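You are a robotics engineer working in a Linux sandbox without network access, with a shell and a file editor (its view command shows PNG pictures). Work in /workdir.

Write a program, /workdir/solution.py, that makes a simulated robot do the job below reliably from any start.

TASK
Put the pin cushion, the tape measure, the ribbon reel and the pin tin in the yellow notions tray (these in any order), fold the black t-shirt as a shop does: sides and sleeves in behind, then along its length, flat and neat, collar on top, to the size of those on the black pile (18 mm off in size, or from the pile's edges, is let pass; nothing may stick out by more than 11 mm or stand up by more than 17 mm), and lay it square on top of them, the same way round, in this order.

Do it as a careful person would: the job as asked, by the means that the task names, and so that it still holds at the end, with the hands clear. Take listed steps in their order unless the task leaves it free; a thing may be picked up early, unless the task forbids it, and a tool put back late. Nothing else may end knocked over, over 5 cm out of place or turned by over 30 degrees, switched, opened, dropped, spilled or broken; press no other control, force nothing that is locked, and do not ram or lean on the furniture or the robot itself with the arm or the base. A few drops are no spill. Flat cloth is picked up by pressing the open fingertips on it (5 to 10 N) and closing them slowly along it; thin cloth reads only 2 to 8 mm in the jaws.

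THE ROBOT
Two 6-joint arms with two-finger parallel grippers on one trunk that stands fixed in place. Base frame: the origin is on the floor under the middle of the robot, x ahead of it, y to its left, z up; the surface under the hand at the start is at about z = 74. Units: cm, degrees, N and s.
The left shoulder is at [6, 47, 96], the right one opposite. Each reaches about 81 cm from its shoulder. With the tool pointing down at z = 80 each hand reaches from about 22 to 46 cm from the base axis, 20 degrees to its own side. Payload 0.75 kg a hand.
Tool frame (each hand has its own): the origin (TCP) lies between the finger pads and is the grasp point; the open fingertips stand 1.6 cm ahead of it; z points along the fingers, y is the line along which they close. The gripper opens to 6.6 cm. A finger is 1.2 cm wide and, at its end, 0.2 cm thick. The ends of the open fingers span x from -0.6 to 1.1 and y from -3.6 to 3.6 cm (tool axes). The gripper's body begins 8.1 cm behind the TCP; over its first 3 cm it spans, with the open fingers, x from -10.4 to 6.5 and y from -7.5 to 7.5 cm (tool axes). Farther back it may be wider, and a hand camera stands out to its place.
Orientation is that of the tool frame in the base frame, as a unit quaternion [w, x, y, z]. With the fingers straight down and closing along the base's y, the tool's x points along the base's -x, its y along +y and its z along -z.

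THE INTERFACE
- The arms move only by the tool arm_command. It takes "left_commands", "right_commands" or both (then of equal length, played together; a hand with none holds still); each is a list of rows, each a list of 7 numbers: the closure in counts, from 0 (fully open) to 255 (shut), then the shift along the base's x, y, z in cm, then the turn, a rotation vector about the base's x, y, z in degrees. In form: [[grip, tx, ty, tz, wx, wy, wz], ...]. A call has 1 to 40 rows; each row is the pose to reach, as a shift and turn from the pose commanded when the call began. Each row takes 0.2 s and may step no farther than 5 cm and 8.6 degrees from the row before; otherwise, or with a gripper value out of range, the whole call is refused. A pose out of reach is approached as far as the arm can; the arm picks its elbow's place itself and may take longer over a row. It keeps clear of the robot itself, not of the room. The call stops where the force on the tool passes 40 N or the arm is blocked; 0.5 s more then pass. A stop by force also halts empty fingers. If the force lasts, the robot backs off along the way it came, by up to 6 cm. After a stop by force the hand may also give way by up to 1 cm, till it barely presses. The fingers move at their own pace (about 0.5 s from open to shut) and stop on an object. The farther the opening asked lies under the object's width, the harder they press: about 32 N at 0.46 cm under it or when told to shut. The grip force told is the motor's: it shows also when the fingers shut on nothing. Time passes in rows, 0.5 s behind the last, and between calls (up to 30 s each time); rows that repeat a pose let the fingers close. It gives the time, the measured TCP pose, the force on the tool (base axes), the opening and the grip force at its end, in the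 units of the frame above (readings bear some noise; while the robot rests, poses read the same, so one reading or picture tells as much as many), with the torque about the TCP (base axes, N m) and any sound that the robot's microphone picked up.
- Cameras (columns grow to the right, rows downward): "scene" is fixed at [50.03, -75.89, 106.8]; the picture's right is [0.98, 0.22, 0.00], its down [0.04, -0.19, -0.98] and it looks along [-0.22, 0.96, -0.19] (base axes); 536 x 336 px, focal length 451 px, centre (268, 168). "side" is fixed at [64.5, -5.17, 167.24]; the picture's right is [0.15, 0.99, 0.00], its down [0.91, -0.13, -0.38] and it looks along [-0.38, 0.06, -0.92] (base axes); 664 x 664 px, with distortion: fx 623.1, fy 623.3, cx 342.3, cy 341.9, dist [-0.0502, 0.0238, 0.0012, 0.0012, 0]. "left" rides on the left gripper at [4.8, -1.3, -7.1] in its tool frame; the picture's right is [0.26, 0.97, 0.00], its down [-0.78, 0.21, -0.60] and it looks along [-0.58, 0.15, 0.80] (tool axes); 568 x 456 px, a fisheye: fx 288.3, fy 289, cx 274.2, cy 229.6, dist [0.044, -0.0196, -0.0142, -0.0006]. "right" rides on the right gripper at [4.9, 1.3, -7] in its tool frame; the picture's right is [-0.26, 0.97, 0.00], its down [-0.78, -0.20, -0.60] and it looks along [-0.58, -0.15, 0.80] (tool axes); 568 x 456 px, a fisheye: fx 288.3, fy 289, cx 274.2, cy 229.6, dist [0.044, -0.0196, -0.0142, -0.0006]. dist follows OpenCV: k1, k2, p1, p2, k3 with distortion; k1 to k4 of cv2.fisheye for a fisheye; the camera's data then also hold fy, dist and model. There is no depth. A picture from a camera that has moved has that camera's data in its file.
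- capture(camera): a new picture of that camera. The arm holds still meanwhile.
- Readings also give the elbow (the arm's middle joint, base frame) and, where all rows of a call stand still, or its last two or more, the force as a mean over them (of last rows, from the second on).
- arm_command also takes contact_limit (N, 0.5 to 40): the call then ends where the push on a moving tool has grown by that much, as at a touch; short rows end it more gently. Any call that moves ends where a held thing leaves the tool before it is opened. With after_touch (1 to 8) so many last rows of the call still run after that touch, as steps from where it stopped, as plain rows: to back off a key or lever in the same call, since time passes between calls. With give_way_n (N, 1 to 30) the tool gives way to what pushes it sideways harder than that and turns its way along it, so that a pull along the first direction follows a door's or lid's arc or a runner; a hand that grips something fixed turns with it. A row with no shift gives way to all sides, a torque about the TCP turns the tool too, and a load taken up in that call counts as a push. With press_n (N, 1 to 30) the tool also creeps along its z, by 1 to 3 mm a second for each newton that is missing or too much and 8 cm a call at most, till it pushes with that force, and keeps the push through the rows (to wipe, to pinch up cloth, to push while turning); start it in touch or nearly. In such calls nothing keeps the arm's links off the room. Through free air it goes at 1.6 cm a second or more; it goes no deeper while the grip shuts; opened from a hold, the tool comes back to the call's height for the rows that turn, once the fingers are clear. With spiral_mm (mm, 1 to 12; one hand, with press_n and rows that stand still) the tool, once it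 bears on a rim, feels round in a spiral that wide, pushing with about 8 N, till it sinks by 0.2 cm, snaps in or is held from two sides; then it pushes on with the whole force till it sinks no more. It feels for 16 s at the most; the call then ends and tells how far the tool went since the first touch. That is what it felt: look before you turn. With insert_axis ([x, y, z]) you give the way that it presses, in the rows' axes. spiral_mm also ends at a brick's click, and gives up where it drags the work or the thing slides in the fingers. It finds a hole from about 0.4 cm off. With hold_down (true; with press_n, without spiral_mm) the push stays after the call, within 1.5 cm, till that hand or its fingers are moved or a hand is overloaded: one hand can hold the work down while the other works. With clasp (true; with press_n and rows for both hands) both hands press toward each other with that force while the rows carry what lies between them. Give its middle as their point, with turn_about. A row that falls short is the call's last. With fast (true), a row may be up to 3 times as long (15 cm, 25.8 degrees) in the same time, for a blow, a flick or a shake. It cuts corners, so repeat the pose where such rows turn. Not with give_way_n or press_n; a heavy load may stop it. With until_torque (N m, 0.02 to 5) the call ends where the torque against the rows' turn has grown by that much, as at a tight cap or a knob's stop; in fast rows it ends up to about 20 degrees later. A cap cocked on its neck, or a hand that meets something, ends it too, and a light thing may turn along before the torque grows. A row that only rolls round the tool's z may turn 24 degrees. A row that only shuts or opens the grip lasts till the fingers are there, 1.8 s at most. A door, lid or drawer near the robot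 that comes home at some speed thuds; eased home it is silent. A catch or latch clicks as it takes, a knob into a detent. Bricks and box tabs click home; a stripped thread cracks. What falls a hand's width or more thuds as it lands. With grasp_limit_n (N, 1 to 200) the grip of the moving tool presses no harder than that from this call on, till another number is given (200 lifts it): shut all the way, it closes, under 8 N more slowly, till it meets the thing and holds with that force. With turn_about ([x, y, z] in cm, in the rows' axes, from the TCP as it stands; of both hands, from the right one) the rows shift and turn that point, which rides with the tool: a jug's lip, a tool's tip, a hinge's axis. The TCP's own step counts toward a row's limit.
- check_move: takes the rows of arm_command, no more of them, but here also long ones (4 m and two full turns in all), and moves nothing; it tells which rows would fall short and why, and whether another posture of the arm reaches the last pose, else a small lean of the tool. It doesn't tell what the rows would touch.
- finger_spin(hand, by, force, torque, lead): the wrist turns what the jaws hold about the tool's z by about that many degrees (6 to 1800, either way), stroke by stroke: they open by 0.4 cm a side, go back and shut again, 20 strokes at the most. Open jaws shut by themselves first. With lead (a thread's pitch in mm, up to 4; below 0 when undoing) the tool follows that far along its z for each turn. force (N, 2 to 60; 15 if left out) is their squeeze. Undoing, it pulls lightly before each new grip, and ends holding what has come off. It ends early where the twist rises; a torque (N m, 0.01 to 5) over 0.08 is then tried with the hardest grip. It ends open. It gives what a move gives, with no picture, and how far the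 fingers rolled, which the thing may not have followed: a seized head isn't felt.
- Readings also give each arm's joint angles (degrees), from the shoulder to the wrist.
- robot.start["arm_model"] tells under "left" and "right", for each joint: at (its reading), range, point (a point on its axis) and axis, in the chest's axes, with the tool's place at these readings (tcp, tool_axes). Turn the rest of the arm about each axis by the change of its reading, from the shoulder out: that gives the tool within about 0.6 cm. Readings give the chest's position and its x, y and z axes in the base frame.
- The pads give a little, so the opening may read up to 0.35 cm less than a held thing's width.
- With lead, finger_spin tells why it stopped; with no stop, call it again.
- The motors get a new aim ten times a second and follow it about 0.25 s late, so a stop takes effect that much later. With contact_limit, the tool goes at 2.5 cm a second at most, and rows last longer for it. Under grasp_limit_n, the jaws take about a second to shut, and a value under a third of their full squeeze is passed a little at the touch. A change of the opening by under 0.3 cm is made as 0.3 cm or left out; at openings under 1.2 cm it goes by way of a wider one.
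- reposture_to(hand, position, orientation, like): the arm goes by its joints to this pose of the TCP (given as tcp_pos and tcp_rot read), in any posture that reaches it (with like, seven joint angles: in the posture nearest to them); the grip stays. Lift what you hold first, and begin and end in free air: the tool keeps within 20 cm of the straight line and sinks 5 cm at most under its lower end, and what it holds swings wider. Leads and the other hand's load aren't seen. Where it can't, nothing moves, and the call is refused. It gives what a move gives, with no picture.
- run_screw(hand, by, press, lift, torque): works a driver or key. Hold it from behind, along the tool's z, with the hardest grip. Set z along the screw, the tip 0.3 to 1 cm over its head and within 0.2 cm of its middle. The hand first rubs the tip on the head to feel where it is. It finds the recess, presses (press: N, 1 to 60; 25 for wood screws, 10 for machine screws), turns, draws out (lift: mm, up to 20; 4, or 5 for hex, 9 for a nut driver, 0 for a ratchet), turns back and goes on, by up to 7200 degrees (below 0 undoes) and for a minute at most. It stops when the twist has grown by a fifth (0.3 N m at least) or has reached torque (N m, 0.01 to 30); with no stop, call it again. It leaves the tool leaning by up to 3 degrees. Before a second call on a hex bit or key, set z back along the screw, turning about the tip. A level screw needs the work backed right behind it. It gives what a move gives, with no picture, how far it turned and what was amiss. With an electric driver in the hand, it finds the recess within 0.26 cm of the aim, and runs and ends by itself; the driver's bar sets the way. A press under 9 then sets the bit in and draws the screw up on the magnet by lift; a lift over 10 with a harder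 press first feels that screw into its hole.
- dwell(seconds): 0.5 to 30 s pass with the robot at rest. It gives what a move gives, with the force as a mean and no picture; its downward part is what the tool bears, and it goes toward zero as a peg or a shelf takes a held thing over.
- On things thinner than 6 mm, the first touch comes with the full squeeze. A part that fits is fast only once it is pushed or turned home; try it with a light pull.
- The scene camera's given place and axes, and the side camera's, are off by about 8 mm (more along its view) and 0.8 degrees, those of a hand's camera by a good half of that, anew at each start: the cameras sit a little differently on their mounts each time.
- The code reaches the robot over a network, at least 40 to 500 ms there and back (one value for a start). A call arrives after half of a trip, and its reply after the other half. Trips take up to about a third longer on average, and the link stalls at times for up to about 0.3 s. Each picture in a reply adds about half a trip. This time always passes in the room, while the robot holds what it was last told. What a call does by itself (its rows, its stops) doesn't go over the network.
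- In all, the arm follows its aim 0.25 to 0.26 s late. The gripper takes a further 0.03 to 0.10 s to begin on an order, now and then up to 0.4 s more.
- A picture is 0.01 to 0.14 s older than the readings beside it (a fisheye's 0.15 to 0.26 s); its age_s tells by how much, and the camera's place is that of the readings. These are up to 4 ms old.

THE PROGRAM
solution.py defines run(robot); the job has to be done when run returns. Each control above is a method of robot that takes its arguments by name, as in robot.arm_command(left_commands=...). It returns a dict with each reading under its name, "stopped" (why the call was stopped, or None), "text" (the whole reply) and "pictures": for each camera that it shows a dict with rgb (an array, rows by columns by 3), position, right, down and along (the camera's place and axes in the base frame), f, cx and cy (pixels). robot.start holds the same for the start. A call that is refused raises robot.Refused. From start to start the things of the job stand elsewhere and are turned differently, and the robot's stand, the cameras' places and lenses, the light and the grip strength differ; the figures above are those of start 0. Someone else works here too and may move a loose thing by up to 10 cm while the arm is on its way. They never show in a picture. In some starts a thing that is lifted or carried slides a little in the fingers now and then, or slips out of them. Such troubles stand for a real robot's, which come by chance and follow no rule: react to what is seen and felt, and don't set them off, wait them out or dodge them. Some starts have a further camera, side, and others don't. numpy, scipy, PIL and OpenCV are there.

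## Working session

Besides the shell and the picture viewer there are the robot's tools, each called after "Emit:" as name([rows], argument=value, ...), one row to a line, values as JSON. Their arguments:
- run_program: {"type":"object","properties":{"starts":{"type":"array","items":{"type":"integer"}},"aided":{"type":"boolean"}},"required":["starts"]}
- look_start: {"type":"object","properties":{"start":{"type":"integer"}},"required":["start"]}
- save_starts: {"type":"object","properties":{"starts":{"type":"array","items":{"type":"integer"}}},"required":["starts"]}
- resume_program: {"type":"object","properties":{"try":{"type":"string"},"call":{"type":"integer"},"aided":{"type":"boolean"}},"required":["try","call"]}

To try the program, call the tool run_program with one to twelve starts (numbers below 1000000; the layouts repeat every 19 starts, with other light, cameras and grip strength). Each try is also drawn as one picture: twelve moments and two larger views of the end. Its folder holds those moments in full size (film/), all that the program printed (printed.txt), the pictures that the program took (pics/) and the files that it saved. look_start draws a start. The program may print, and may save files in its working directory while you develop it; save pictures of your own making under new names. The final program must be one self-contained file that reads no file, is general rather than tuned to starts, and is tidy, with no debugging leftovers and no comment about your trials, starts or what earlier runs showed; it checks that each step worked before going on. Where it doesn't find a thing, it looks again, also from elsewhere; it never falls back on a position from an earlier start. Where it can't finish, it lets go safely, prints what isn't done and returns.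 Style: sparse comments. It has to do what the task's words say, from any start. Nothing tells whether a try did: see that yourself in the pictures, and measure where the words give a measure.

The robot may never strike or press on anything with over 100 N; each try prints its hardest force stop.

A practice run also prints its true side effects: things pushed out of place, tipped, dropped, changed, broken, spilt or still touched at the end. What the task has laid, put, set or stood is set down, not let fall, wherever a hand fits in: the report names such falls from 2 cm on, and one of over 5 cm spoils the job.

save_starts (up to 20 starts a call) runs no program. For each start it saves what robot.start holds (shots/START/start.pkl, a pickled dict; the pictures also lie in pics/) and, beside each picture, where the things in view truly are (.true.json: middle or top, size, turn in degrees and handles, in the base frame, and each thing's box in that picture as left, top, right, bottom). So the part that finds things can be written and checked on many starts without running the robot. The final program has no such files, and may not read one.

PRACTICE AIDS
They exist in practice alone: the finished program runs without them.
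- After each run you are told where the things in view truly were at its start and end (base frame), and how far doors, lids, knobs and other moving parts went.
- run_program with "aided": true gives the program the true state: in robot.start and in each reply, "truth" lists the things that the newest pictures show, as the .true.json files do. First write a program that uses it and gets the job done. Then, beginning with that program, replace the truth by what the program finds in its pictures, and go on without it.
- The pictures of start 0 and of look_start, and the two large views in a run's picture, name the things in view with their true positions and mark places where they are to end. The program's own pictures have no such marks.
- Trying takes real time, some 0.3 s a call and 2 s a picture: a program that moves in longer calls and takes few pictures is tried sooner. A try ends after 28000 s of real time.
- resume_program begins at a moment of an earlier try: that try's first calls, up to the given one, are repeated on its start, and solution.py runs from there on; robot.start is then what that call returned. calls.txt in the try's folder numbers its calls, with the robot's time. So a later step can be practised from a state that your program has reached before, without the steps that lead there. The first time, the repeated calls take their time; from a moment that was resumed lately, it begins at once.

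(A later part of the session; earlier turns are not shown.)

```bash
cd /workdir; cat dev/d_spread.py
```

```text
# ---------------------------------------------------------------- spreading the shirt out

LENGTH, HALF = 48.5, 17.2
SHAPE = np.array([[-1.3, 0], [-1, 3], [0, 5.2], [-5.5, 17.5], [-9, 24.5], [-18.5, 21.5], [-19.5, HALF], [-LENGTH, HALF]])


class Spreader(Cloth):
    """Works the shirt from any heap to lying flat, face down, with its hem toward the robot."""

    def trail(self, hand):
        """Lets the shirt hang from one hand, then draws it out over the table, so that its lowest point trails last."""
        s, free, arms = SIDE[hand], other(hand), self.arms
        x = max(self.near + 15, 38)
        top = np.array([x, s * (47 - np.sqrt(70 ** 2 - (x - 6) ** 2)), 132])
        end = np.array([x - 8, top[1] + 57 * s, 91])
        self.bear({hand: [(arms.aim[hand][0] + 8 * UP, None, None), (top, tool(radial(hand, top), 60), None), STILL, STILL,
                          (end, tool(radial(hand, end), 15), None)],
                   free: [(arms.aim[free][0] + 8 * UP, None, OPEN), ((x - 10, -38 * s, 104), tool(), None), STILL, STILL,
                          ((x - 5, -5 * s, 104), tool(), None)]}, [hand], rest=2)
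        return unit(top[:2] - end[:2])

    def take_lowest(self, hand, way):
        watch = self.arms.aim[hand]
        for depth in (1.5, 2.5, 4):
            if self.silhouette([self.eyes.picture(hand)]):
                log("LOWEST", hand, self.extreme(way))
                side_shot(self.arms)
                if self.pinch({hand: self.corner(self.extreme(way), depth)}):
                    return
                self.let_go([hand])
                self.arms.go(hand, *watch, OPEN, rest=2)
            else:
                self.arms.go(hand, watch[0] - at(3 * depth * way, -4), rest=2)
        raise Slip("the shirt's lowest point could not be pinched")

    def chain(self, hand):
        """From one hold, the hands take the lowest point in turn, till they have two corners far apart."""
        for _ in range(3):
            self.take_lowest(other(hand), self.trail(hand))
            span, hand = norm(self.arms.tip("left") - self.arms.tip("right")) + 2, other(hand)
            log("SPAN", span)
            if span > 47:
                break
        self.stretch(span, 28, 35)
        self.lays = 0

    def side_by_side(self, span, yaws, toward, points, shift=0.0, **options):
        """Moves both hands, span apart, through points (x, z, tilt)."""
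        self.bear({h: [((x, s * span / 2 + shift, z), tool(yaws[h], tilt, -toward * s), None) for x, z, tilt in points]
                   for h, s in SIDE.items()}, **options)

    def raise_both(self, z):
        self.bear({h: [(at(self.arms.aim[h][0], z), None, None)] for h in HANDS})

    def stretch(self, span, end, drop, shift=0.0):
        """Hangs the shirt between the hands and lays it down toward the robot, but not past the table's edge."""
        far, stop = min(end + drop + 3, 75 - 0.45 * abs(shift)), max(end, self.near + 3.5)
        short = (stop - end) / (far - end)
        self.raise_both(92)
        self.side_by_side(span, {"left": -50, "right": 50}, 50,
                          [(48, TABLE + drop + 8, 40), (far, TABLE + drop + 4, 50),
                           (stop, TABLE + 2 + short * (drop + 2), 10 + 40 * short), (stop, TABLE + 2, 10)], shift)
        self.let_go(HANDS)

    def span(self, grasped):
        """How far apart the hands can hold what they have just taken from the table."""
        if not grasped:
            raise Slip("a corner of the shirt could not be pinched")
        return norm(self.arms.aim["left"][0] - self.arms.aim["right"][0]) + 0.6

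    def neighbours(self):
        """If the shirt lies folded along a diagonal: two corners next to each other, and the hand that gets the far one."""
        tips = {h: self.extreme([-0.4, s]) for h, s in SIDE.items()}
        fold = Frame((tips["left"] + tips["right"]) / 2, heading(tips["left"] - tips["right"]) - 90)
        far = self.extreme(along(fold.yaw))
        ahead, left = fold.local(far)
        log("diagonal?", tips, ahead, left)
        hand = "left" if left > 0 else "right"
        if norm(tips["left"] - tips["right"]) > 46 and 19 < ahead < 39 and abs(left) < 22 and distance(hand, far) < 73:
            return {**tips, hand: far}, hand

    def lay_by_neighbours(self, tips, hand):
        """Two sleeves leave the hem far off; the nearer pair of a sleeve and a hem corner leaves it at that hand's side."""
        span = self.span(self.take_tips(tips))
        if span > 41:
            self.stretch(span, 27, 38)
        else:
            self.stretch(span, max(self.near + 3.5, 31.5), 36, -8 * SIDE[hand])

    def hem(self):
        """Frame in the middle of the hem, heading out of the shirt, and half its length, if the hem lies open."""
        found = []
        for out in range(0, 360, 15):
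            left, right = self.extreme(along(out + 45)), self.extreme(along(out - 45))
            edge, half = Frame((left + right) / 2, heading(left - right) - 90), norm(left - right) / 2
            if -3 < half - HALF < 1.8 and max(left[0], right[0]) > self.near + 1.5:
                missing = 1 - self.covered(edge, (-15, -1.5), (2 - half, half - 2))
                beside = sum(self.covered(edge, (-12, -1.5), side) for side in ((half + 2.5, half + 6), (-half - 6, -half - 2.5)))
                beyond = self.covered(edge, (1.5, 4), (-half, half))
                if missing < 0.06 and beside < 0.1 and beyond < 0.1:
                    found.append((abs(half - HALF) + 10 * (missing + beside + beyond), edge, half))
        log("hem?", [(f[0], f[1].origin, f[1].yaw, f[2]) for f in found[:1] + found[-1:]])
        return min(found, key=lambda f: f[0])[1:] if found else None

    def use_hem(self, edge, half):
        """Lays the shirt by its hem if both corners can be had; else brings them nearer, or takes one of them."""
        ends = [(edge.place(0, s * half), edge.yaw - 135 * s) for s in (1, -1)]
        corners = min((dict(zip(HANDS, pair)) for pair in (ends, ends[::-1])),
                      key=lambda pair: sum(distance(h, pair[h][0]) ** 2 for h in HANDS))
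        reach = {h: distance(h, corners[h][0]) for h in HANDS}
        if all(reach[h] < 68.5 and corners[h][0][0] > max(self.near + 1, 24.5, 0.6 * reach[h] - 11) for h in HANDS):
            self.lay_by_hem(corners)
        elif abs(wrap(edge.yaw)) < 40:
            self.shove(edge, Frame((min(edge.origin[0] - 2, 59), 0), 0), -9, 11)
        else:
            hand = max(HANDS, key=lambda h: corners[h][0][0])
            self.lays += 9 * (not self.take_tips({hand: corners[hand][0]}))

    def lay_by_hem(self, corners):
        """Hangs the shirt from the corners of its hem and draws it down toward the robot in one sweep."""
        line = heading(corners["left"][0] - corners["right"][0])
        rots = {h: level_tool(h, corners[h][0], line) for h in HANDS}
        span = self.span(self.pegs({h: (*corners[h], rots[h]) for h in HANDS}))
        yaws = {h: np.copysign(90, wrap(yaw_of(rots[h]) + 90 - line)) for h in HANDS}
        self.raise_both(88)
        self.side_by_side(span, yaws, 22, [(48, 125, 60)])
        self.side_by_side(span, yaws, 22, [(71, 124, 80), (69, 116, 72), (50, 97, 45), (30, 77, 10), (24.5, 75.3, 0)], step=4.6, turn=8)
        self.lay_down(HANDS, 180, 1.5)

    def fit_shape(self):
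        """Frame between the collar's tips of a shirt that lies flat, collar away; None if it does not."""
        sheet = Chart(-75, 25, -45, 45, 0.3)
        polygon = (np.vstack([SHAPE, SHAPE[::-1] * [1, -1]]) - sheet.origin)[:, ::-1] / sheet.cell
        inside = cv2.fillPoly(np.zeros(sheet.x.shape, np.uint8), [np.round(polygon).astype(np.int32)], 1)
        depth = sheet.cell * (ndimage.distance_transform_edt(inside) - ndimage.distance_transform_edt(1 - inside))
        edge = outline(self.chart, self.mask)
        edge = edge[(edge[:, 0] > self.near + 1.5) & (self.chart.sample(self.chart.grown(self.seen, -1.0), edge) > 0.5)]
        if self.chart.area(self.mask) < 900:
            return None

        def misses(pose):
            return sheet.sample(depth, Frame(pose, pose[2]).local(edge))

        start = [edge[:, 0].max(), self.chart.y[self.mask].mean(), 0]
        pose = least_squares(misses, start, loss="cauchy", x_scale=[1, 1, 2], max_nfev=40).x
        frame = Frame(pose, pose[2])
        body = np.abs(frame.local(edge)[:, 1]) < HALF + 2
        log("flat?", pose, np.percentile(np.abs(misses(pose)[body]), [50, 90, 100]), self.chart.area(self.print))
        if np.percentile(np.abs(misses(pose)[body]), 90) < 2 and abs(frame.yaw) < 20:
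            return frame

    def take_any(self):
        """Pinches a tip within reach: the one farthest from the shirt's middle, and the next time the one farthest ahead."""
        middle = self.chart.xy[self.mask].mean(0)
        hand = "right" if middle[1] < 3 else "left"
        self.arms.rest(other(hand))
        self.silhouette(self.pictures + [self.eyes.look_at(hand, middle, 38, -10 * SIDE[hand])])
        edge = outline(self.chart, self.mask)
        score = edge[:, 0] if self.takes % 2 else np.linalg.norm(edge - middle, axis=1)
        score = score - 5 * np.maximum(np.linalg.norm(edge - SHOULDER[hand][:2], axis=1) - 68, 0)
        score -= 5 * np.maximum(max(self.near, 25) + 2 - edge[:, 0], 0)
        score -= 5 * np.maximum(7 - off_square(edge, *self.notions.tray, TRAY_HALF), 0)
        self.takes += 1
        self.take_tips({hand: edge[score.argmax()]}, (1.5, 4, 7))

    def advance(self):
        """One step toward the flat lay, chosen by how the shirt lies; returns its frame once it is flat and face down."""
        for hand in HANDS:
            if self.holds(hand):
                return self.chain(hand)
        self.survey()
        side_shot(self.arms)
        frame = self.fit_shape()
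        if frame and self.chart.area(self.print) < 10:
            return frame
        self.lays += 1
        if frame:
            # Face up: with the hands on each other's sides of the shirt, the next lay comes out face down.
            self.pinch({"right": (frame.place(max(self.near + 4, 31) - frame.origin[0], 11), 70)})
        elif self.lays < 7 and (hem := self.hem()):
            self.use_hem(*hem)
        elif self.lays < 3 and (pair := self.neighbours()):
            self.lay_by_neighbours(*pair)
        else:
            self.take_any()
```

```bash
cd /workdir; cat dev/d_cloth.py
```

```text
# ---------------------------------------------------------------- handling cloth

GATHER = 5.6


def level_tool(hand, xy, yaw):
    """The orientation nearest to tool(yaw), either way round, that reaches xy with both fingertips level."""
    outward = radial(hand, xy)
    turn = wrap(yaw - outward, 180)
    for share in (1, 0.8, 0.6, 0.4, 0.2, 0):
        for tilt in range(0, 46 if share == 0 else 40, 3):
            rot = tool(outward + share * turn, tilt)
            if Posture(hand, at(xy, TABLE), rot).lack(1.5) == 0:
                return rot
    return tool(outward, 45)


def yaw_of(rot):
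    return heading(rot.apply([-1.0, 0, 1.0]))


def pressing(hand, xy, rot):
    """The height to ask for so that the fingertips bear on the table: the arm is stiffer near its shoulder."""
    return TABLE - 0.2 + 0.9 * abs(rot.apply([1.0, 0, 0])[2]) + np.clip(0.015 * (55 - distance(hand, xy)), 0, 0.35)


class Slip(Trouble):
    """The cloth got away or does not lie as it should; it can be taken up anew."""


class Frame:
    """A place and a heading on the table; points in it are given as (ahead, left)."""

    def __init__(self, origin, yaw):
        self.origin, self.yaw = np.array(origin[:2], float), yaw

    def place(self, ahead, left):
        return self.origin + turned([ahead, left], self.yaw)

    def local(self, points):
        return turned(points - self.origin, -self.yaw)


class Cloth:
    """Sees the shirt on the table, pinches it up and lets it go."""

    def __init__(self, arms, eyes, notions, pictures, near, left_end):
        self.arms, self.eyes, self.notions, self.near = arms, eyes, notions, near
        self.takes = self.lays = self.misses = 0
        self.chart = Chart(near + 0.3, near + 58, -55, min(left_end - 1, 48), 0.3)
        chart = Chart(near + 1, near + 58, -88, 25, 0.4)
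        share, count = votes(pictures, chart, TABLE + 1, lambda colour: ~pale(colour) & ~yellow(colour))
        solid = ndimage.binary_fill_holes((share > 0.85) & (count > 1))
        blobs = sorted(chart.blobs(chart.grown(chart.grown(solid, -4), 4), 120)[:2], key=lambda b: chart.y[b].mean())
        if len(blobs) < 2:
            raise Trouble("the shirt and the pile could not be told apart")
        middle, yaw, length, width = chart.box(blobs[0])
        self.pile = Pile(arms, eyes, near, (*middle, wrap(yaw, 90)))

    def without_pile(self, picture, chart):
        scale = (picture.place[2] - TABLE) / (picture.place[2] - TABLE - self.pile.height)
        corners = np.vstack([self.pile.corners(), picture.place[:2] + scale * (self.pile.corners() - picture.place[:2])])
        cells = cv2.convexHull(np.round((corners - chart.origin)[:, ::-1] / chart.cell).astype(np.int32))
        return ~chart.grown(cv2.fillConvexPoly(np.zeros(chart.x.shape, np.uint8), cells, 1), 1.2)

    def silhouette(self, pictures):
        """Sets the shirt's mask on the chart, and the mask of its print; False if it is not in the pictures."""
        chart = self.chart
        black, bright = np.zeros((2, *chart.x.shape), bool)
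        for p in pictures:
            colour, seen = p.top(chart, TABLE + 0.3)
            seen &= self.without_pile(p, chart)
            black |= seen & dark(colour)
            bright |= seen & ~dark(colour)
        blobs = chart.blobs(chart.grown(chart.grown(black & ~bright, -0.4), 0.4), 40)
        if blobs:
            self.mask, self.pictures, self.seen = blobs[0], pictures, black | bright
            self.print = chart.grown(chart.grown(self.mask & bright, -0.6), 0.6)
        return bool(blobs)

    def survey(self):
        """Looks at the shirt with both hands, from elsewhere if it does not show."""
        x = np.clip(self.near + 7, 33, 39)
        for y, yaw in ((14, -15), (34, 5)):
            if self.silhouette(self.eyes.look({h: ((x, y * s, 112), tool(yaw * s)) for h, s in SIDE.items()})):
                return
        raise Trouble("the shirt is not to be seen")

    def extreme(self, direction):
        edge = outline(self.chart, self.mask)
        return edge[np.argmax(edge @ direction)]

    def corner(self, tip, depth=1.6):
        """The place to pinch a tip of the silhouette, and the heading into the cloth there."""
        around = self.mask & (np.linalg.norm(self.chart.xy - tip, axis=-1) < 4)
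        inward = unit(self.chart.xy[around].mean(0) - tip)
        return tip + depth * inward, heading(inward)

    def covered(self, frame, ahead, left):
        """The share of an oblong, given by its ranges in a frame, that the silhouette covers."""
        points = np.stack(np.meshgrid(np.arange(*ahead, 0.5), np.arange(*left, 0.5)), -1)
        return float(self.chart.sample(self.mask, frame.origin + turned(points, frame.yaw)).mean())

    def holds(self, hand):
        return self.arms.grip[hand] == SHUT and self.arms.width(hand) > EMPTY

    def grasp(self, down, shut, on_table=True, force=4.5):
        """Plays the way down, makes sure of the press, and plays the closing; True if all these hands then hold cloth."""
        arms = self.arms
        sunk = arms.bear_on(down, force + min(self.misses, 3))
        higher = {h: (arms.force(h)[2] - 7) / arms.stiffness(h) - sunk[h] for h in down}
        shut = {h: [(p - sunk[h] * UP, r, g) for p, r, g in shut[h]] for h in shut}
        if arms.reply["stopped"] or not arms.move(shut, rest=1, grasp_limit_n=200):
            if arms.reply["stopped"]:
                self.let_go(shut, JAWS)
                return False
            arms.move({h: [(None, None, SHUT)] for h in shut}, rest=2)
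        held = list(filter(self.holds, shut))
        for h in held * on_table:
            log("TOUCH", h, distance(h, arms.aim[h][0]), sunk[h], arms.level[h] + higher[h])
            arms.note_touch(h, higher[h])
        self.misses = 0 if len(held) == len(shut) else self.misses + 1
        return not self.misses

    def gather(self, grasps, base=0.0):
        """grasps: {hand: (xy, rot)}. Presses the open fingertips on the cloth, base above the table, and shuts them."""
        down, shut = {}, {}
        for h, (xy, rot) in grasps.items():
            z = pressing(h, xy, rot) + base
            down[h] = [(at(xy, z + dz), rot, counts(GATHER)) for dz in (8, 2.2, 0.8, 0)]
            shut[h] = [(at(xy, z + 0.3 * s), None, counts(GATHER * (1 - s))) for s in (0.2, 0.4, 0.6, 0.8, 1)]
        return self.grasp(down, shut, not base)

    def pinch(self, grasps):
        """grasps: {hand: (xy, yaw)}. Gathers the cloth there, closing across that heading as far as the reach allows."""
        return self.gather({h: (xy, level_tool(h, xy, yaw)) for h, (xy, yaw) in grasps.items()})

    def take_tips(self, tips, depths=(1.6, 3, 4.5)):
        """tips: {hand: a tip of the silhouette}. Pinches them, farther in after a miss."""
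        for depth in depths:
            if self.pinch({h: self.corner(tip, depth) for h, tip in tips.items() if not self.holds(h)}):
                return True
        self.let_go(tips)
        return False

    def pegs(self, grasps, depth=1.8, margin=0.8):
        """grasps: {hand: (place on the outline, heading into the cloth, rot)}. Pinches the edge from outside, deeper after a miss."""
        for more in (0.0, 1.0, 2.0):
            down, shut, opening = {}, {}, depth + margin + more
            for h, (edge, into, rot) in grasps.items():
                if not self.holds(h):
                    closing = rot.apply([0, 1.0, 0])
                    closing *= np.sign(closing[:2] @ along(into))
                    onward, inside = at(unit(closing[:2]), 0), at(along(into), 0)
                    outer = at(edge, pressing(h, edge, rot) - 0.1 * more) - margin * onward
                    outer += (1.3 + more) * (inside - (inside @ onward) * onward)
                    down[h] = [(outer + opening / 2 * closing + dz * UP, rot, counts(opening)) for dz in (4 if more else 7, 2.2, 0.8, 0)]
                    shut[h] = [(outer + 0.75 * s * opening * onward + (1 - s) * opening / 2 * closing, None, counts(opening * (1 - s)))
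                               for s in (0.25, 0.5, 0.75, 1)]
            if self.grasp(down, shut):
                return True
        self.let_go(grasps)
        return False

    def bear(self, paths, hands=HANDS, **options):
        """A move with cloth in these hands."""
        if not self.arms.move(paths, **options) or not all(map(self.holds, hands)):
            raise Slip("the shirt slipped from the fingers")

    def let_go(self, hands, opening=4.0, lift=7.0):
        self.arms.move({h: [(None, None, counts(opening)), (self.arms.aim[h][0] + lift * UP, None, None)] for h in hands})

    def lay_down(self, hands, onward, far=3.5):
        """Opens the fingers and strokes the pinched edge flat in a heading."""
        stroke = at(far * along(onward), 0)
        self.arms.move({h: [(None, None, counts(2.4))] + [(self.arms.aim[h][0] + share * stroke + dz * UP, None, None)
                                                           for share, dz in ((0.7, 0), (1, 2), (1, 7))] for h in hands}, step=2.5)

    def shove(self, start, goal, ahead, half, thickness=0.3):
        """Slides the shirt from one frame to another, under a light press of both hands side by side."""
        z = TABLE + thickness
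        sunk = self.arms.bear_on({h: [(at(start.place(ahead, half * s), z + dz), tool(-45 * s, 35), counts(2.0)) for dz in (6, 1.3, 0)]
                                  for h, s in SIDE.items()}, 3.3)
        self.arms.move({h: [(at(goal.place(ahead, half * s), z + dz), None, None) for dz in (-sunk[h], 1.5, 6)]
                        for h, s in SIDE.items()}, step=1.8)
```

```bash
cd /workdir; cat dev/a_motion.py
```

```text
"""Clears the notions into their tray, folds the black t-shirt and lays it on the pile.

Poses are those of the fingertips, in the base frame, in cm and degrees.
"""
from itertools import combinations, product

import cv2
import numpy as np
from scipy import ndimage
from scipy.optimize import least_squares
from scipy.spatial.transform import Rotation as Rot

HANDS = ("left", "right")
SIDE = {"left": 1.0, "right": -1.0}
SHOULDER = {h: np.array([6.0, 47.0 * SIDE[h], 96.0]) for h in HANDS}
UPPER_ARM, FOREARM, HAND, TIP, JAWS = 30.58, 30.0, 20.0, 1.6, 6.6
SOFTNESS = np.array([0, 0.025, 0.009, 0.1, 0.04, 0])
FRICTION = np.array([0.05, 0.8, 0.35, 0.2, 0.2, 0.1])
OPEN, SHUT, EMPTY = 0.0, 255.0, 0.075
STILL = (None, None, None)
TABLE = 74.0
UP = np.array([0.0, 0.0, 1.0])
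SQUARE = np.array([[1, 1], [1, -1], [-1, -1], [-1, 1]])
DOWN = Rot.from_matrix(np.diag([-1.0, 1.0, -1.0]))


class Trouble(Exception):
    """A step that could not be done."""


# ---------------------------------------------------------------- geometry

def norm(v):
    return float(np.linalg.norm(v))


def unit(v):
    return np.asarray(v, float) / (norm(v) + 1e-12)


def heading(v):
    return float(np.degrees(np.arctan2(v[1], v[0])))


def along(angle):
    return np.stack([np.cos(np.radians(angle)), np.sin(np.radians(angle))], -1)


def turned(points, angle):
    c, s = along(angle)
    return np.asarray(points, float) @ np.array([[c, s], [-s, c]])


def wrap(angle, period=360.0):
    return (angle + period / 2) % period - period / 2


def at(xy, z):
    return np.array([xy[0], xy[1], z], float)


def other(hand):
    return HANDS[1 - HANDS.index(hand)]


def radial(hand, p):
    return heading(np.asarray(p)[:2] - SHOULDER[hand][:2])


def distance(hand, p):
    return norm(np.asarray(p)[:2] - SHOULDER[hand][:2])


def swing(toward, tilt):
    c, s = along(toward)
    return Rot.from_rotvec(np.radians(tilt) * np.array([s, -c, 0.0]))


def tool(yaw=0.0, tilt=0.0, toward=None):
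    """Fingers down and closing across the heading yaw, then swung by tilt toward a heading."""
    return swing(yaw if toward is None else toward, tilt) * Rot.from_euler("z", yaw, degrees=True) * DOWN


def counts(width):
    return float(np.clip(SHUT * (1 - width / JAWS), OPEN, SHUT))


# ---------------------------------------------------------------- arms

class Posture:
    """The arm's joints for a fingertip pose; spare is the reach left over."""

    def __init__(self, hand, tip, rot):
        x, y, z = rot.as_matrix().T
        shoulder, wrist = SHOULDER[hand], tip - (HAND + TIP) * z
        w = wrist - shoulder
        r, d = np.hypot(w[0], w[1]), norm(w)
        lowest = np.radians(81.0)
        if np.arctan2(r, w[2]) > lowest:
            spare = FOREARM - np.hypot(max(r - UPPER_ARM * np.sin(lowest), 0.0), w[2] - UPPER_ARM * np.cos(lowest))
        else:
            spare = UPPER_ARM + FOREARM - d
        self.spare = min(spare, d - 14.0)
        cos = min((UPPER_ARM ** 2 + d * d - FOREARM ** 2) / (2 * UPPER_ARM * d), 1.0)
        upper = np.arctan2(r, w[2]) - np.arccos(cos)
        out, side = np.array([w[0], w[1], 0.0]) / r, np.array([-w[1], w[0], 0.0]) / r
        elbow = shoulder + UPPER_ARM * (np.sin(upper) * out + np.cos(upper) * UP)
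        fore = unit(wrist - elbow)
        under = fore[2] * out - (fore @ out) * UP
        twist = np.arctan2(z @ side, z @ under)
        hinge = np.cos(twist) * side - np.sin(twist) * under
        roll = np.arctan2(hinge @ x, hinge @ y)
        bend = np.arccos(fore[2]) - upper
        self.angles = np.degrees([np.arctan2(w[1], w[0]), upper, bend, twist, np.arccos(np.clip(fore @ z, -1, 1)), roll])
        self.axes = np.array([UP, side, side, fore, hinge, z])
        self.pivots = np.array([shoulder, shoulder, elbow, wrist, wrist, wrist])
        self.tip, self.rot = tip, rot

    def lack(self, margin=1.2):
        """How far the pose lies outside what the arm does with ease."""
        twist, pitch, roll = self.angles[3:]
        beyond = max(18 - pitch, pitch - 119, 0) + max(abs(twist) - 100, 0) + max(abs(roll) - 165, 0)
        return max(margin - self.spare, 0) + 0.3 * beyond

    def response(self, point):
        """Turn and shift of a point of the hand for one degree of each joint."""
        return np.radians(self.axes.T), np.radians(np.cross(self.axes, point - self.pivots).T)

    def changed(self, by):
        """The fingertip pose after small changes of the joints."""
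        turn, shift = self.response(self.tip)
        return self.tip + shift @ by, Rot.from_rotvec(turn @ by) * self.rot

    def sag(self):
        """How far the soft joints give under the hand's weight."""
        lever = self.tip - self.rot.apply([0, 0, 14.0]) - self.pivots
        return SOFTNESS * (np.cross(lever, -UP) * self.axes).sum(1)


def leaning(hand, tip, rot, margin=1.2):
    """The orientation rot, swung toward or away from the shoulder no more than the reach demands."""
    toward = radial(hand, tip)
    best, least = rot, np.inf
    for tilt in sorted(np.arange(-60.0, 100.0, 1.5), key=abs):
        swung = swing(toward, tilt) * rot
        lack = Posture(hand, tip, swung).lack(margin)
        if lack == 0:
            return swung
        if lack < least:
            best, least = swung, lack
    return best


def between(start, goal, step, turn):
    """Evenly spaced rows from start (left out) to goal, within the given shift and turn."""
    n, turns = 1, {}
    for h, (p, r, _) in goal.items():
        turns[h] = (r * start[h][1].inv()).as_rotvec()
        shift = norm(p - start[h][0]) + TIP * norm(turns[h])
        n = max(n, int(np.ceil(shift / step)), int(np.ceil(np.degrees(norm(turns[h])) / turn)))
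    return [{h: (p + s * (goal[h][0] - p), Rot.from_rotvec(s * turns[h]) * r, g + s * (goal[h][2] - g))
             for h, (p, r, g) in start.items()} for s in np.arange(1, n) / n] + [goal]


class Arms:
    """Moves the fingertips through waypoints, allowing for the joints' offsets, sag and friction."""

    def __init__(self, robot):
        self.robot = robot
        self.reply = robot.start
        self.offsets = {h: np.zeros(6) for h in HANDS}
        self.grip = {h: OPEN for h in HANDS}
        self.level, self.touches = {h: 0.0 for h in HANDS}, {h: [] for h in HANDS}
        self.aim, self.sent, self.lead, self.unsure = {}, {}, {}, set()
        for h in HANDS:
            self.take_over(h)

    def take_over(self, hand):
        """Goes on from where the hand has got to."""
        posture = Posture(hand, *self.reading(hand))
        self.aim[hand], self.sent[hand] = self.pose(hand), posture.changed(-posture.sag())
        self.lead[hand] = np.zeros(6)
        self.unsure.add(hand)

    def pin_down(self, hand):
        """After a move through free air, what the hand misses by tells the pose that was really commanded."""
        (tip, rot), (aim, aim_rot), (sent, sent_rot) = self.pose(hand), self.aim[hand], self.sent[hand]
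        self.sent[hand] = sent + tip - aim, rot * aim_rot.inv() * sent_rot
        self.unsure.remove(hand)

    def reading(self, hand):
        w, x, y, z = self.reply[hand + "_tcp_rot"]
        rot = Rot.from_quat([x, y, z, w])
        return np.array(self.reply[hand + "_tcp_pos"], float) + rot.apply([0, 0, TIP]), rot

    def pose(self, hand):
        """The reading, less what is known of its error."""
        tip, rot = Posture(hand, *self.reading(hand)).changed(self.offsets[hand])
        return tip - self.level[hand] * UP, rot

    def tip(self, hand):
        return self.pose(hand)[0]

    def width(self, hand):
        return float(self.reply[hand + "_gripper_width"])

    def force(self, hand):
        return np.array(self.reply[hand + "_force"], float)

    def move(self, paths, step=4.2, turn=7.5, rest=0, lean=True, **options):
        """paths: per hand, waypoints (tip, rot, grip), where None keeps the value before. True if all were reached."""
        rows = [{h: (*self.aim[h], self.grip[h]) for h in paths}]
        for i in range(max(map(len, paths.values()))):
            goal = {}
            for h, path in paths.items():
                point = path[i] if i < len(path) else STILL
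                p, r, g = (old if new is None else new for new, old in zip(point, rows[-1][h]))
                p = np.asarray(p, float)
                goal[h] = (p, leaning(h, p, r) if lean and (point[0] is not None or point[1] is not None) else r, g)
            for row in between(rows[-1], goal, step, turn):
                if lean and row is not goal:
                    row = {h: (p, leaning(h, p, r, 0.6), g) for h, (p, r, g) in row.items()}
                rows += between(rows[-1], row, 4.6, 8.0)
        sent = [{h: (*self.sent[h], self.grip[h]) for h in paths}]
        angles = {h: Posture(h, *self.aim[h]).angles for h in paths}
        for row in rows[1:] + rest * rows[-1:]:
            command = {}
            for h, (p, r, g) in row.items():
                posture = Posture(h, p, r)
                self.lead[h] = np.clip(self.lead[h] + wrap(posture.angles - angles[h]) / 0.3, -1, 1)
                angles[h], self.aim[h] = posture.angles, (p, r)
                p, r = posture.changed(FRICTION * self.lead[h] - posture.sag() - self.offsets[h])
                command[h] = (p + self.level[h] * UP, r, g)
            sent += between(sent[-1], command, 4.95, 8.55)
        done = all(self.play(sent[first:first + 40], options) for first in range(1, len(sent), 40))
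        for h in paths:
            if not done:
                self.take_over(h)
            elif h in self.unsure and self.aim[h][0][2] > TABLE + 9 and norm(self.aim[h][0] - rows[0][h][0]) > 4:
                self.pin_down(h)
        return done

    def play(self, rows, options):
        commands = {}
        for h in rows[0]:
            p0, r0 = self.sent[h]
            tcp0 = p0 - r0.apply([0, 0, TIP])
            commands[h + "_commands"] = [
                np.r_[g, p - r.apply([0, 0, TIP]) - tcp0, (r * r0.inv()).as_rotvec(degrees=True)].tolist()
                for p, r, g in (row[h] for row in rows)]
        self.reply = self.robot.arm_command(**commands, **options)
        done = not self.reply["stopped"] and "out of reach" not in self.reply["text"]
        for h, (p, r, self.grip[h]) in rows[-1].items():
            tip, rot = self.reading(h)
            self.sent[h] = p, r
            done &= norm(tip - p) < 4.5 and (rot * r.inv()).magnitude() < np.radians(11)
        return done

    def go(self, hand, tip=None, rot=None, grip=None, **options):
        return self.move({hand: [(tip, rot, grip)]}, **options)

    def reach(self, hand, tip, rot=None, grip=None, within=0.35):
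        """Goes to a place and makes up for what is left of the way."""
        done = self.go(hand, tip, rot, grip, step=3.0)
        miss = tip - self.tip(hand)
        if done and norm(miss) > within:
            done = self.go(hand, tip + np.clip(miss, -1, 1))
        return done

    def stiffness(self, hand):
        return 700 / distance(hand, self.aim[hand][0])

    def bear_on(self, paths, force):
        """Plays paths that end on a surface and sinks till each hand bears on it; returns how far each sank."""
        sunk = dict.fromkeys(paths, 0.0)
        done = self.move(paths)
        for _ in range(4):
            steps = {h: 4.5 / self.stiffness(h) for h in paths if self.force(h)[2] < force}
            if done and steps:
                done = self.move({h: [(self.aim[h][0] - steps[h] * UP, None, None)] for h in steps})
                sunk.update({h: sunk[h] + steps[h] for h in steps})
        return sunk

    def note_touch(self, hand, higher):
        """The table was felt that much higher than expected; the hand's heights follow the recent touches."""
        self.touches[hand].append(self.level[hand] + higher)
        change = float(np.clip(np.median(self.touches[hand][-7:]), -1, 1)) - self.level[hand]
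        self.level[hand] += change
        self.aim[hand] = self.aim[hand][0] - change * UP, self.aim[hand][1]

    def rest(self, hand):
        """Lifts the open hand and brings it to its own side, by the joints if the straight way is barred."""
        tip, rot = np.array([34.0, 32 * SIDE[hand], 104.0]), tool()
        lifted = at(self.aim[hand][0], max(self.aim[hand][0][2], TABLE + 16))
        if not self.move({hand: [(lifted, None, None), (tip, rot, OPEN)]}):
            self.reply = self.robot.reposture_to(
                hand=hand, position=(tip + TIP * UP).tolist(), orientation=np.roll(rot.as_quat(), 1).tolist(),
                like=list(self.robot.start[hand + "_joint angles"]))
            self.take_over(hand)

    def withdraw(self):
        """Sets down whatever the hands hold and takes them clear."""
        for h in HANDS:
            if self.grip[h] == SHUT:
                if self.width(h) > EMPTY:
                    self.go(h, at(self.aim[h][0], TABLE + 1), contact_limit=10)
                self.go(h, grip=OPEN)
        for h in sorted(HANDS, key=lambda h: -self.aim[h][0][2]):
            self.rest(h)
```

```bash
cd /workdir; cat dev/d_a_pile.py dev/f_main.py dev/dbg.py
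```

```text
# ---------------------------------------------------------------- the pile

SLAB, RIM, GYRATION = 2.07, 1.2, 10.2


def outline(chart, mask):
    contour = max(cv2.findContours(mask.astype(np.uint8), cv2.RETR_EXTERNAL, cv2.CHAIN_APPROX_NONE)[0], key=len)
    return chart.xy[contour[:, 0, 1], contour[:, 0, 0]]


def long_axis(points):
    return heading(np.linalg.eigh(np.cov(points.T))[1][:, -1])


def fit_rectangle(layers, pose, size, give):
    """Pose (x, y, heading) and size of the rectangle that the nearest of each point's layers lies on."""
    def misses(v):
        off = off_square(layers, v[:2], v[2], v[3:] / 2).min(0)
        return np.r_[np.sign(off) * np.sqrt(np.log1p((off / 0.5) ** 2)), (v[:2] - pose[:2]), (v[3:] - size) / give]

    v = least_squares(misses, np.r_[pose, size], max_nfev=40).x
    return v[:3], v[3:]


def pushed(pose, size, face, lever, slant, travel, opening=JAWS):
    """The pile's pose, and the fingers' place and heading, after a push that far right of a face's middle."""
    half = np.where(face % 2, size[1], size[0]) / 2 + RIM
    turn = np.degrees(travel * (lever * np.cos(np.radians(slant)) - half * np.sin(np.radians(slant))) / GYRATION ** 2)
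    way = pose[..., 2] + 90 * face + turn
    middle = pose[..., :2] + (travel * np.sinc(turn / 360))[..., None] * along(way + slant - turn / 2)
    lever = np.clip(lever, opening / 2 - 7.9, 7.9 - opening / 2)
    fingers = middle - half[..., None] * along(way) - lever[..., None] * along(way + 90)
    return np.concatenate([middle, (pose[..., 2] + turn)[..., None]], -1), fingers, way


def strain(hand, fingers, way):
    """The price of a push in a heading: some where the fingers have to lean, much where they cannot get to."""
    offset = fingers - SHOULDER[hand][:2]
    reach = np.linalg.norm(offset, axis=-1)
    limit = 61.5 + np.clip(4.5 + 13 * (offset * along(way)).sum(-1) / reach, 0, 4.5)
    return 0.12 * np.maximum(reach - 59.5, 0) + 0.4 * np.maximum(np.maximum(reach - limit, 29.5 - fingers[..., 0]), 0) ** 2


class Pile:
    """The pile is beyond the left hand's reach, so it is slid to where both hands can lay the shirt on it, and back."""

    def __init__(self, arms, eyes, near, pose):
        self.arms, self.eyes, self.near = arms, eyes, near
        self.pose, self.size, self.height = np.array(pose, float), np.array([22.6, 20.2]), 3 * SLAB
        self.home, self.print, self.mark, self.beside, self.overhang = None, None, None, None, 0.0
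        self.clearance, self.barred = 0.0, []
        self.station = np.array([np.clip(39, near + 9, near + 19), -6, 0])

    def corners(self):
        return self.pose[:2] + turned(SQUARE * self.size / 2, self.pose[2])

    def sight(self):
        """From a picture from above: the pile's outline and its print, and a function that places such points at a height."""
        yaw = radial("right", self.pose) - 10
        picture, = self.eyes.look({"right": (at(self.pose[:2] - 7 * along(yaw), TABLE + 37), tool(yaw, -6))})
        chart = Chart.around(self.pose, 32, 0.2)
        colour, seen = picture.top(chart, TABLE)
        seen &= chart.x > self.near + 0.5
        if self.beside:
            seen &= off_square(chart.xy, *self.beside) > 0.6
        solid = ndimage.binary_fill_holes(chart.grown(chart.grown(dark(colour) & seen, 0.8), -0.8))
        blobs = chart.blobs(chart.grown(chart.grown(solid, -1.5), 1.5), 150)
        if not blobs:
            raise Trouble("the pile is not to be seen")
        blob = min(blobs, key=lambda b: norm(chart.xy[b].mean(0) - self.pose[:2]))
        edge = outline(chart, blob)
        bright = chart.grown(blob, -1.0) & seen & (shade(colour) > 1.25 * np.median(shade(colour)[blob]))
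        patches = chart.blobs(chart.grown(chart.grown(bright, -0.6), 0.6), 15)
        foot, high = picture.place[:2], picture.place[2] - TABLE
        return (edge[chart.sample(chart.grown(seen, -0.8), edge) > 0.5], chart.xy[patches[0]] if patches else [],
                lambda points, z: foot + (points - foot) * (1 - z / high))

    def measure(self):
        """Fits the pile's box to its outline, and notes the place and the axis of the print on top."""
        for _ in range(3):
            before = self.pose
            edge, patch, raised = self.sight()
            layers = np.array([raised(edge, z) for z in (1.0, self.height / 2, self.height - 0.8)])
            middle, _, yaw = cv2.minAreaRect(layers[1].astype(np.float32))
            axis = before[2] + wrap(long_axis(patch) - before[2], 180) if len(patch) else before[2]
            self.print = np.r_[raised(patch, self.height).mean(0), axis] if len(patch) else None
            guess = np.r_[middle, axis + wrap(yaw - axis, 90)] if self.top() is self.pose else self.top()
            self.pose, size = fit_rectangle(layers, guess, self.size + self.overhang, 0.4 if self.home is None else 0.02)
            self.size = size - self.overhang
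            if norm(self.pose[:2] - before[:2]) < 4:
                break

    def find(self):
        """Measures the pile where it stands; the print lies toward the fold, away from the collar."""
        self.measure()
        if self.print is not None:
            if (self.print[:2] - self.pose[:2]) @ along(self.pose[2]) > 0:
                self.pose[2] = wrap(self.pose[2] + 180)
            self.mark = np.r_[turned(self.print[:2] - self.pose[:2], -self.pose[2]), wrap(self.print[2] - self.pose[2], 180)]
        self.home = self.pose.copy()

    def top(self):
        """The pose of the top shirt, told by its print."""
        if self.mark is None or self.print is None:
            return self.pose
        yaw = self.pose[2] + wrap(self.print[2] - self.mark[2] - self.pose[2], 180)
        return np.r_[self.print[:2] - turned(self.mark[:2], yaw), yaw]

    def options(self, poses, pushes, goal):
        """For each pose and push: the pose that it leads to, its price, and the hand that makes it."""
        face, lever, slant, travel = pushes.T
        strains = np.zeros((2, len(poses), len(pushes)))
        for share in (0, 0.5, 1):
            ends, fingers, way = pushed(poses[:, None], self.size, face, lever, slant, share * travel)
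            strains = np.maximum(strains, [strain(h, fingers - 2 * (share == 0) * along(way), way) for h in HANDS])
        strains[0] += 100 * (self.arms.grip["left"] == SHUT)
        astray = (ends[..., 0] < min(self.near + 14, goal[0] - 2)) | (ends[..., 1] > max(goal[1], self.pose[1]) + 3)
        astray |= ends[..., 1] < min(goal[1], self.pose[1]) - 5
        if self.beside:
            astray |= (ends[..., 1] > -28) & (ends[..., 0] + 0.13 * np.abs(ends[..., 2]) > max(goal[0] + 3, self.pose[0] * (self.pose[1] > -28)))
        price = 1 + (0.015 + 0.0005 * abs(slant)) * travel + ((ends[..., 2] - poses[:, 2:]) / 100) ** 2 + strains.min(0)
        price += 0.06 * np.maximum(ends[..., 0] - goal[0] - 5, 0) + 50 * astray
        return ends, price, 1 - strains[::-1].argmin(0)

    def plan(self, goal, leeway):
        """The first push (hand, face, lever, slant, travel) on the cheapest way to a pose; None if no push is worth making."""
        def left_over(poses):
            return 1.5 * ((wrap(poses - goal) / leeway) ** 2).sum(-1)

        cell = leeway / 2
        travels = cell[0] * np.array([1, 2, 3, 4.5, 6, 8, 10.5, 14])
        pushes = np.array(list(product(range(4), np.linspace(-6.9, 6.9, 7), (-14, 0, 14), travels)))
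        pushes = pushes[abs(pushed(np.zeros(3), self.size, *pushes.T)[0][:, 2]) < 75]
        poses, costs, firsts = self.pose[None], np.zeros(1), np.zeros((1, 0))
        best, least, visited = None, left_over(self.pose), []
        for depth in range(9):
            ends, price, hands = self.options(poses, pushes, goal)
            for face, lever in self.barred * (depth == 0):
                price += 50 * (pushes[:, 0] == face) * (abs(pushes[:, 1] - lever) < 3)
            firsts = np.repeat(firsts, len(pushes), 0) if depth else np.c_[hands[0], pushes]
            poses, costs = ends.reshape(-1, 3), (costs[:, None] + price).ravel()
            total = costs + left_over(poses)
            if total.min() < least:
                best, least = firsts[total.argmin()], total.min()
            keep = np.flatnonzero((costs + 1 < least) & (costs < costs.min() + 4))
            keep = keep[np.argsort(costs[keep])]
            cells, cheapest = np.unique(np.round(wrap(poses[keep] - goal) / cell) @ [1, 1e3, 1e6], return_index=True)
            keep = keep[cheapest[~np.isin(cells, visited)]]
            keep, visited = keep[np.argsort(total[keep])[:2500]], np.r_[visited, cells]
            if not len(keep):
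                break
            poses, costs, firsts = poses[keep], costs[keep], firsts[keep]
        return None if best is None else (HANDS[int(best[0])], *best[1:])

    def push(self, hand, face, lever, slant, travel):
        """Pushes with the flanks of both open fingers, tips below the lowest shirt's rim, which also keeps the shirts in line."""
        arms = self.arms
        opening = JAWS
        for _ in range(2):
            ends, fingers, ways = pushed(self.pose, self.size, face, lever, slant, np.linspace(0, travel, 9), opening)
            fingers, ways = np.vstack([fingers[0] - 3 * along(ways[0]), fingers]), np.r_[ways[0], ways]
            flip = 180 * (abs(wrap(ways[5] - radial(hand, fingers[5]))) > 110)
            rots = [leaning(hand, at(xy, TABLE), tool(way + flip, 17, way)) for xy, way in zip(fingers, ways)]
            slopes = np.abs([rot.as_matrix()[2, :2] for rot in rots])
            opening = min(opening, 0.45 / (slopes[:, 1].max() + 1e-6))
        low = [TABLE + 0.4 + np.clip(0.015 * (50 - distance(hand, xy)), 0, 0.25) + self.clearance for xy in fingers]
        path = [(at(xy, z + slope @ [0.9, opening / 2]), rot, counts(opening)) for xy, z, rot, slope in zip(fingers, low, rots, slopes)]
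        start, rot, _ = path[0]
        free = arms.move({hand: [(at(start, TABLE + 18), rot, counts(opening)), (start + 3 * UP, rot, None), path[0]]})
        rise = 0.3 + arms.force(hand)[2] / arms.stiffness(hand) if arms.force(hand)[2] > 4.5 else 0
        free = free and rise < 1.3 and arms.move({hand: [(p + rise * UP, r, g) for p, r, g in path[not rise:]]}, step=1.4, turn=4, rest=1)
        self.clearance = min(0.7 * self.clearance + 0.3 * (rise > 0 or not free), 0.6)
        self.barred = [] if free else self.barred + [(face, lever)]
        got = int(np.linalg.norm(fingers - arms.tip(hand)[:2], axis=1).argmin())
        self.last = arms.tip(hand), ways[got], opening
        end = arms.aim[hand][0] - at(2.5 * along(ways[got]), -0.3)
        arms.move({hand: [(end, None, None), (at(end, TABLE + 17), None, None)]})
        if hand == "left":
            arms.rest(hand)
        self.pose = ends[max(got - 1, 0)]
        self.measure()

    def slide(self, goal, leeway):
        """Pushes the pile to a pose; returns how many times the leeway is left."""
        self.barred = []
        for _ in range(14):
            push = self.plan(goal, leeway)
            if push is None or len(self.barred) > 3:
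                break
            self.push(*push)
        return norm(wrap(self.pose - goal) / leeway)

    def fetch(self):
        """Brings the pile before the robot, with its collars away."""
        if self.home is None:
            self.find()
        else:
            self.measure()
        if self.slide(self.station, np.array([2, 4, 8])) > 2.2:
            raise Trouble("the pile could not be slid within reach")

    def topped(self, size):
        """Notes that one more shirt, of that size, lies on the pile."""
        self.overhang, self.height, self.mark = np.maximum(size - self.size, 0), self.height + SLAB, None

    def put_back(self):
        if self.home is not None:
            self.measure()
            self.slide(self.home, np.array([4, 4, 16]))
            if self.slide(self.home, np.array([0.9, 0.9, 3.5])) > 5:
                raise Trouble("the pile could not be slid back to its place")


# ---------------------------------------------------------------- the job

def attempt(arms, what, step):
    """Does a step and takes the hands clear; if it fails, says so and returns False."""
    try:
        try:
            step()
        finally:
            arms.withdraw()
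    except Exception as trouble:
        log("FAILED", what, __import__("traceback").format_exc())
        print("Not done: %s (%s)" % (what, trouble))
        return False
    return True


def work(arms):
    eyes = Eyes(arms)
    pictures = eyes.calibrate()
    near, left_end = table_edges(pictures)
    notions = Notions(arms, eyes, pictures, near, left_end)
    shirt = Stacker(arms, eyes, notions, pictures, near, left_end)
    keep(arms=arms, eyes=eyes, notions=notions, cloth=shirt, pile=shirt.pile)
    arms.rest("right")
    if attempt(arms, "putting the notions in the tray, and all that follows", notions.clear_away):
        attempt(arms, "folding the shirt and laying it on the pile", shirt.stack)
        attempt(arms, "putting the pile back", shirt.pile.put_back)
    if attempt(arms, "putting the tray back", notions.put_back_tray):
        attempt(arms, "keeping the notions in the tray", lambda: notions.clear_away(aside=False))
    log("END"); shirt.pile.sight()
    side_shot(arms)
    side_shot(arms, "scene")


def run(robot):
    arms = Arms(robot)
    attempt(arms, "finding the things, and all that follows", lambda: work(arms))


import time as _time, pickle as _pickle
_T0 = _time.time()
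_N = [0]
_DATA = []
_TRUTH = {}
_LAST = []
def _fmt(x):
    if isinstance(x, (np.ndarray, float, np.floating)): return np.round(x, 2).tolist()
    if isinstance(x, (tuple, list)): return [_fmt(v) for v in x]
    if isinstance(x, dict): return {k: _fmt(v) for k, v in x.items()}
    return x
def log(*a):
    with open("log.txt", "a") as f:
        print("[%4.0f]" % (_time.time() - _T0), *[_fmt(x) for x in a], file=f)
def _keep(name, *what):
    with open(name, "ab") as f:
        _pickle.dump(what, f)
_play0 = Arms.play
_STATE = {}
def _snapshot():
    out = {}
    for k, o in _STATE.items():
        out[k] = (type(o).__name__, {a: v for a, v in vars(o).items() if a not in ("robot", "arms", "eyes", "clear", "check", "mask", "pictures", "seen", "fold", "notions", "pile") and (a, k) != ("print", "cloth")})
        d = out[k][1]
        if "reply" in d: d["reply"] = {a: v for a, v in d["reply"].items() if a not in ("pictures", "truth", "text", "arm_model")}
        if "chart" in d: c = d["chart"]; d["chart"] = (c.x[0, 0], c.x[-1, 0] + c.cell / 2, c.y[0, 0], c.y[0, -1] + c.cell / 2, c.cell)
    try: _pickle.dumps(out)
    except Exception as e: return log("NOSNAP", e)
    _keep("state.pkl", _N[0], out)
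def restore(robot, **classes):
    import base64
    _, name, (n, state, (e, cl)) = min(_pickle.loads(base64.b64decode(_RESUME)), key=lambda r: abs(r[0] - robot.start["time_s"]))
    _LAST.append(name); globals()["WHICH"] = name; _LAST.clear(); log("RESUME", name, robot.start["time_s"], _time.time())
    _N[0] = n
    _keep("calib.pkl", e, cl)
    for k, (cls, d) in state.items():
        o = _STATE[k] = object.__new__(classes.get(k) or globals()[cls])
        vars(o).update(d)
        if "chart" in d: o.chart = Chart(*d["chart"])
    for k, o in _STATE.items():
        if k != "arms": o.arms = _STATE["arms"]
        if k not in ("arms", "eyes"): o.eyes = _STATE["eyes"]
    _STATE["cloth"].pile, _STATE["cloth"].notions = _STATE["pile"], _STATE["notions"]
    for k, d in {"arms": dict(level={h: 0.0 for h in HANDS}, touches={h: [] for h in HANDS}), "cloth": dict(misses=0), "pile": dict(clearance=0.0, barred=[]), "notions": dict(barred=[])}.items():
        for a, v in d.items(): vars(_STATE[k]).setdefault(a, v)
    vars(_STATE["pile"]).setdefault("overhang", 0.0)
    vars(_STATE["cloth"]).setdefault("lays", 0)
    vars(_STATE["pile"]).setdefault("mark", None)
    vars(_STATE["pile"]).setdefault("print", None)
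    _STATE["arms"].robot = robot
    vars(_STATE["arms"]).setdefault("unsure", set(HANDS))
    _STATE["eyes"].clear = {h: cv2.imdecode(np.frombuffer(c, np.uint8), 0) for h, c in cl.items()}
    return _STATE
def keep(**k):
    _STATE.update(k)
    log("table", k["cloth"].near, k["notions"].aside, "pile", k["pile"].pose, "tray", k["notions"].tray)
def _play1(self, rows, options):
    before = dict(self.sent)
    ok = _play0(self, rows, options)
    _N[0] += 1
    for h in rows[-1]:
        p, r = self.aim[h]
        log("#%d t=%.1f" % (_N[0], self.reply["time_s"]), h[0], len(rows), "to", np.round(p, 1), "tilt %d" % np.degrees(np.arccos(min(1, -r.as_matrix()[2, 2]))), "err", np.round(self.tip(h) - p, 1),
            "F", np.round(self.reply[h + "_force"]).astype(int), "w", self.width(h), options or "", self.reply["stopped"] or "", "" if ok else "NOTOK")
    if not ok or "out of reach" in self.reply["text"] or "sound" in self.reply["text"]:
        log("TEXT", [l for l in self.reply["text"].split("\n") if not l.startswith(("left_", "right_", "chest", "time_s", "left j", "right j"))])
    _keep("moves.pkl", _N[0], before, rows, {k: v for k, v in self.reply.items() if k not in ("pictures", "truth")}, dict(self.sent), dict(self.grip))
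    _snapshot()
    return ok
Arms.play = _play1
def _shot1(self, hand):
    reply = self.arms.robot.capture(camera=hand)
    _LAST[:] = reply.get("truth", [])
    _N[0] += 1
    for t in reply.get("truth", []):
        _TRUTH[t["name"]] = t
    t = [x for x in reply.get("truth", []) if x["name"] == "black t-shirt"]
    log("#%d pic" % _N[0], hand, t and {k: t[0].get(k) for k in ("own_corners", "neck", "lies_open", "top_z")} or "")
    _keep("shots.pkl", _N[0], hand, {k: v for k, v in reply["pictures"][hand].items() if k != "rgb"}, self.arms.reading(hand), reply.get("truth"))
    return Picture(reply["pictures"][hand], hand, *self.arms.reading(hand))
Eyes.shot = _shot1
_fit0 = fit_errors
def fit_errors(pictures, clear):
    e, n = _fit0(pictures, clear)
    log("calib", n, e)
    _keep("calib.pkl", e, {h: cv2.imencode(".png", c)[1].tobytes() for h, c in clear.items()})
    return e, n
def side_shot(arms, cam="side"):
    reply = arms.robot.capture(camera=cam)
    _N[0] += 1
    for t in reply.get("truth", []):
        _TRUTH[t["name"]] = t
    t = [x for x in reply.get("truth", []) if x["name"] == "black t-shirt"]
    log("#%d pic" % _N[0], cam, t and {k: t[0].get(k) for k in ("own_corners", "neck", "lies_open", "top_z")} or "")
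_measure0, _push0 = Pile.measure, Pile.push
def _measure1(self):
    p = _measure0(self)
    log("PILE", self.pose, self.size, np.r_[getattr(self, 'last', (0, 0))], [t["centre"][:2] + [t["yaw"] + 90] for t in sorted(_LAST, key=lambda t: t.get("centre", [0] * 3)[2]) if "folded" in t["name"]])
    return p
def _push1(self, *a):
    log("PUSH", a[1:], "expect", pushed(self.pose, self.size, *a[1:])[0])
    _push0(self, *a)
Pile.measure, Pile.push = _measure1, _push1
```

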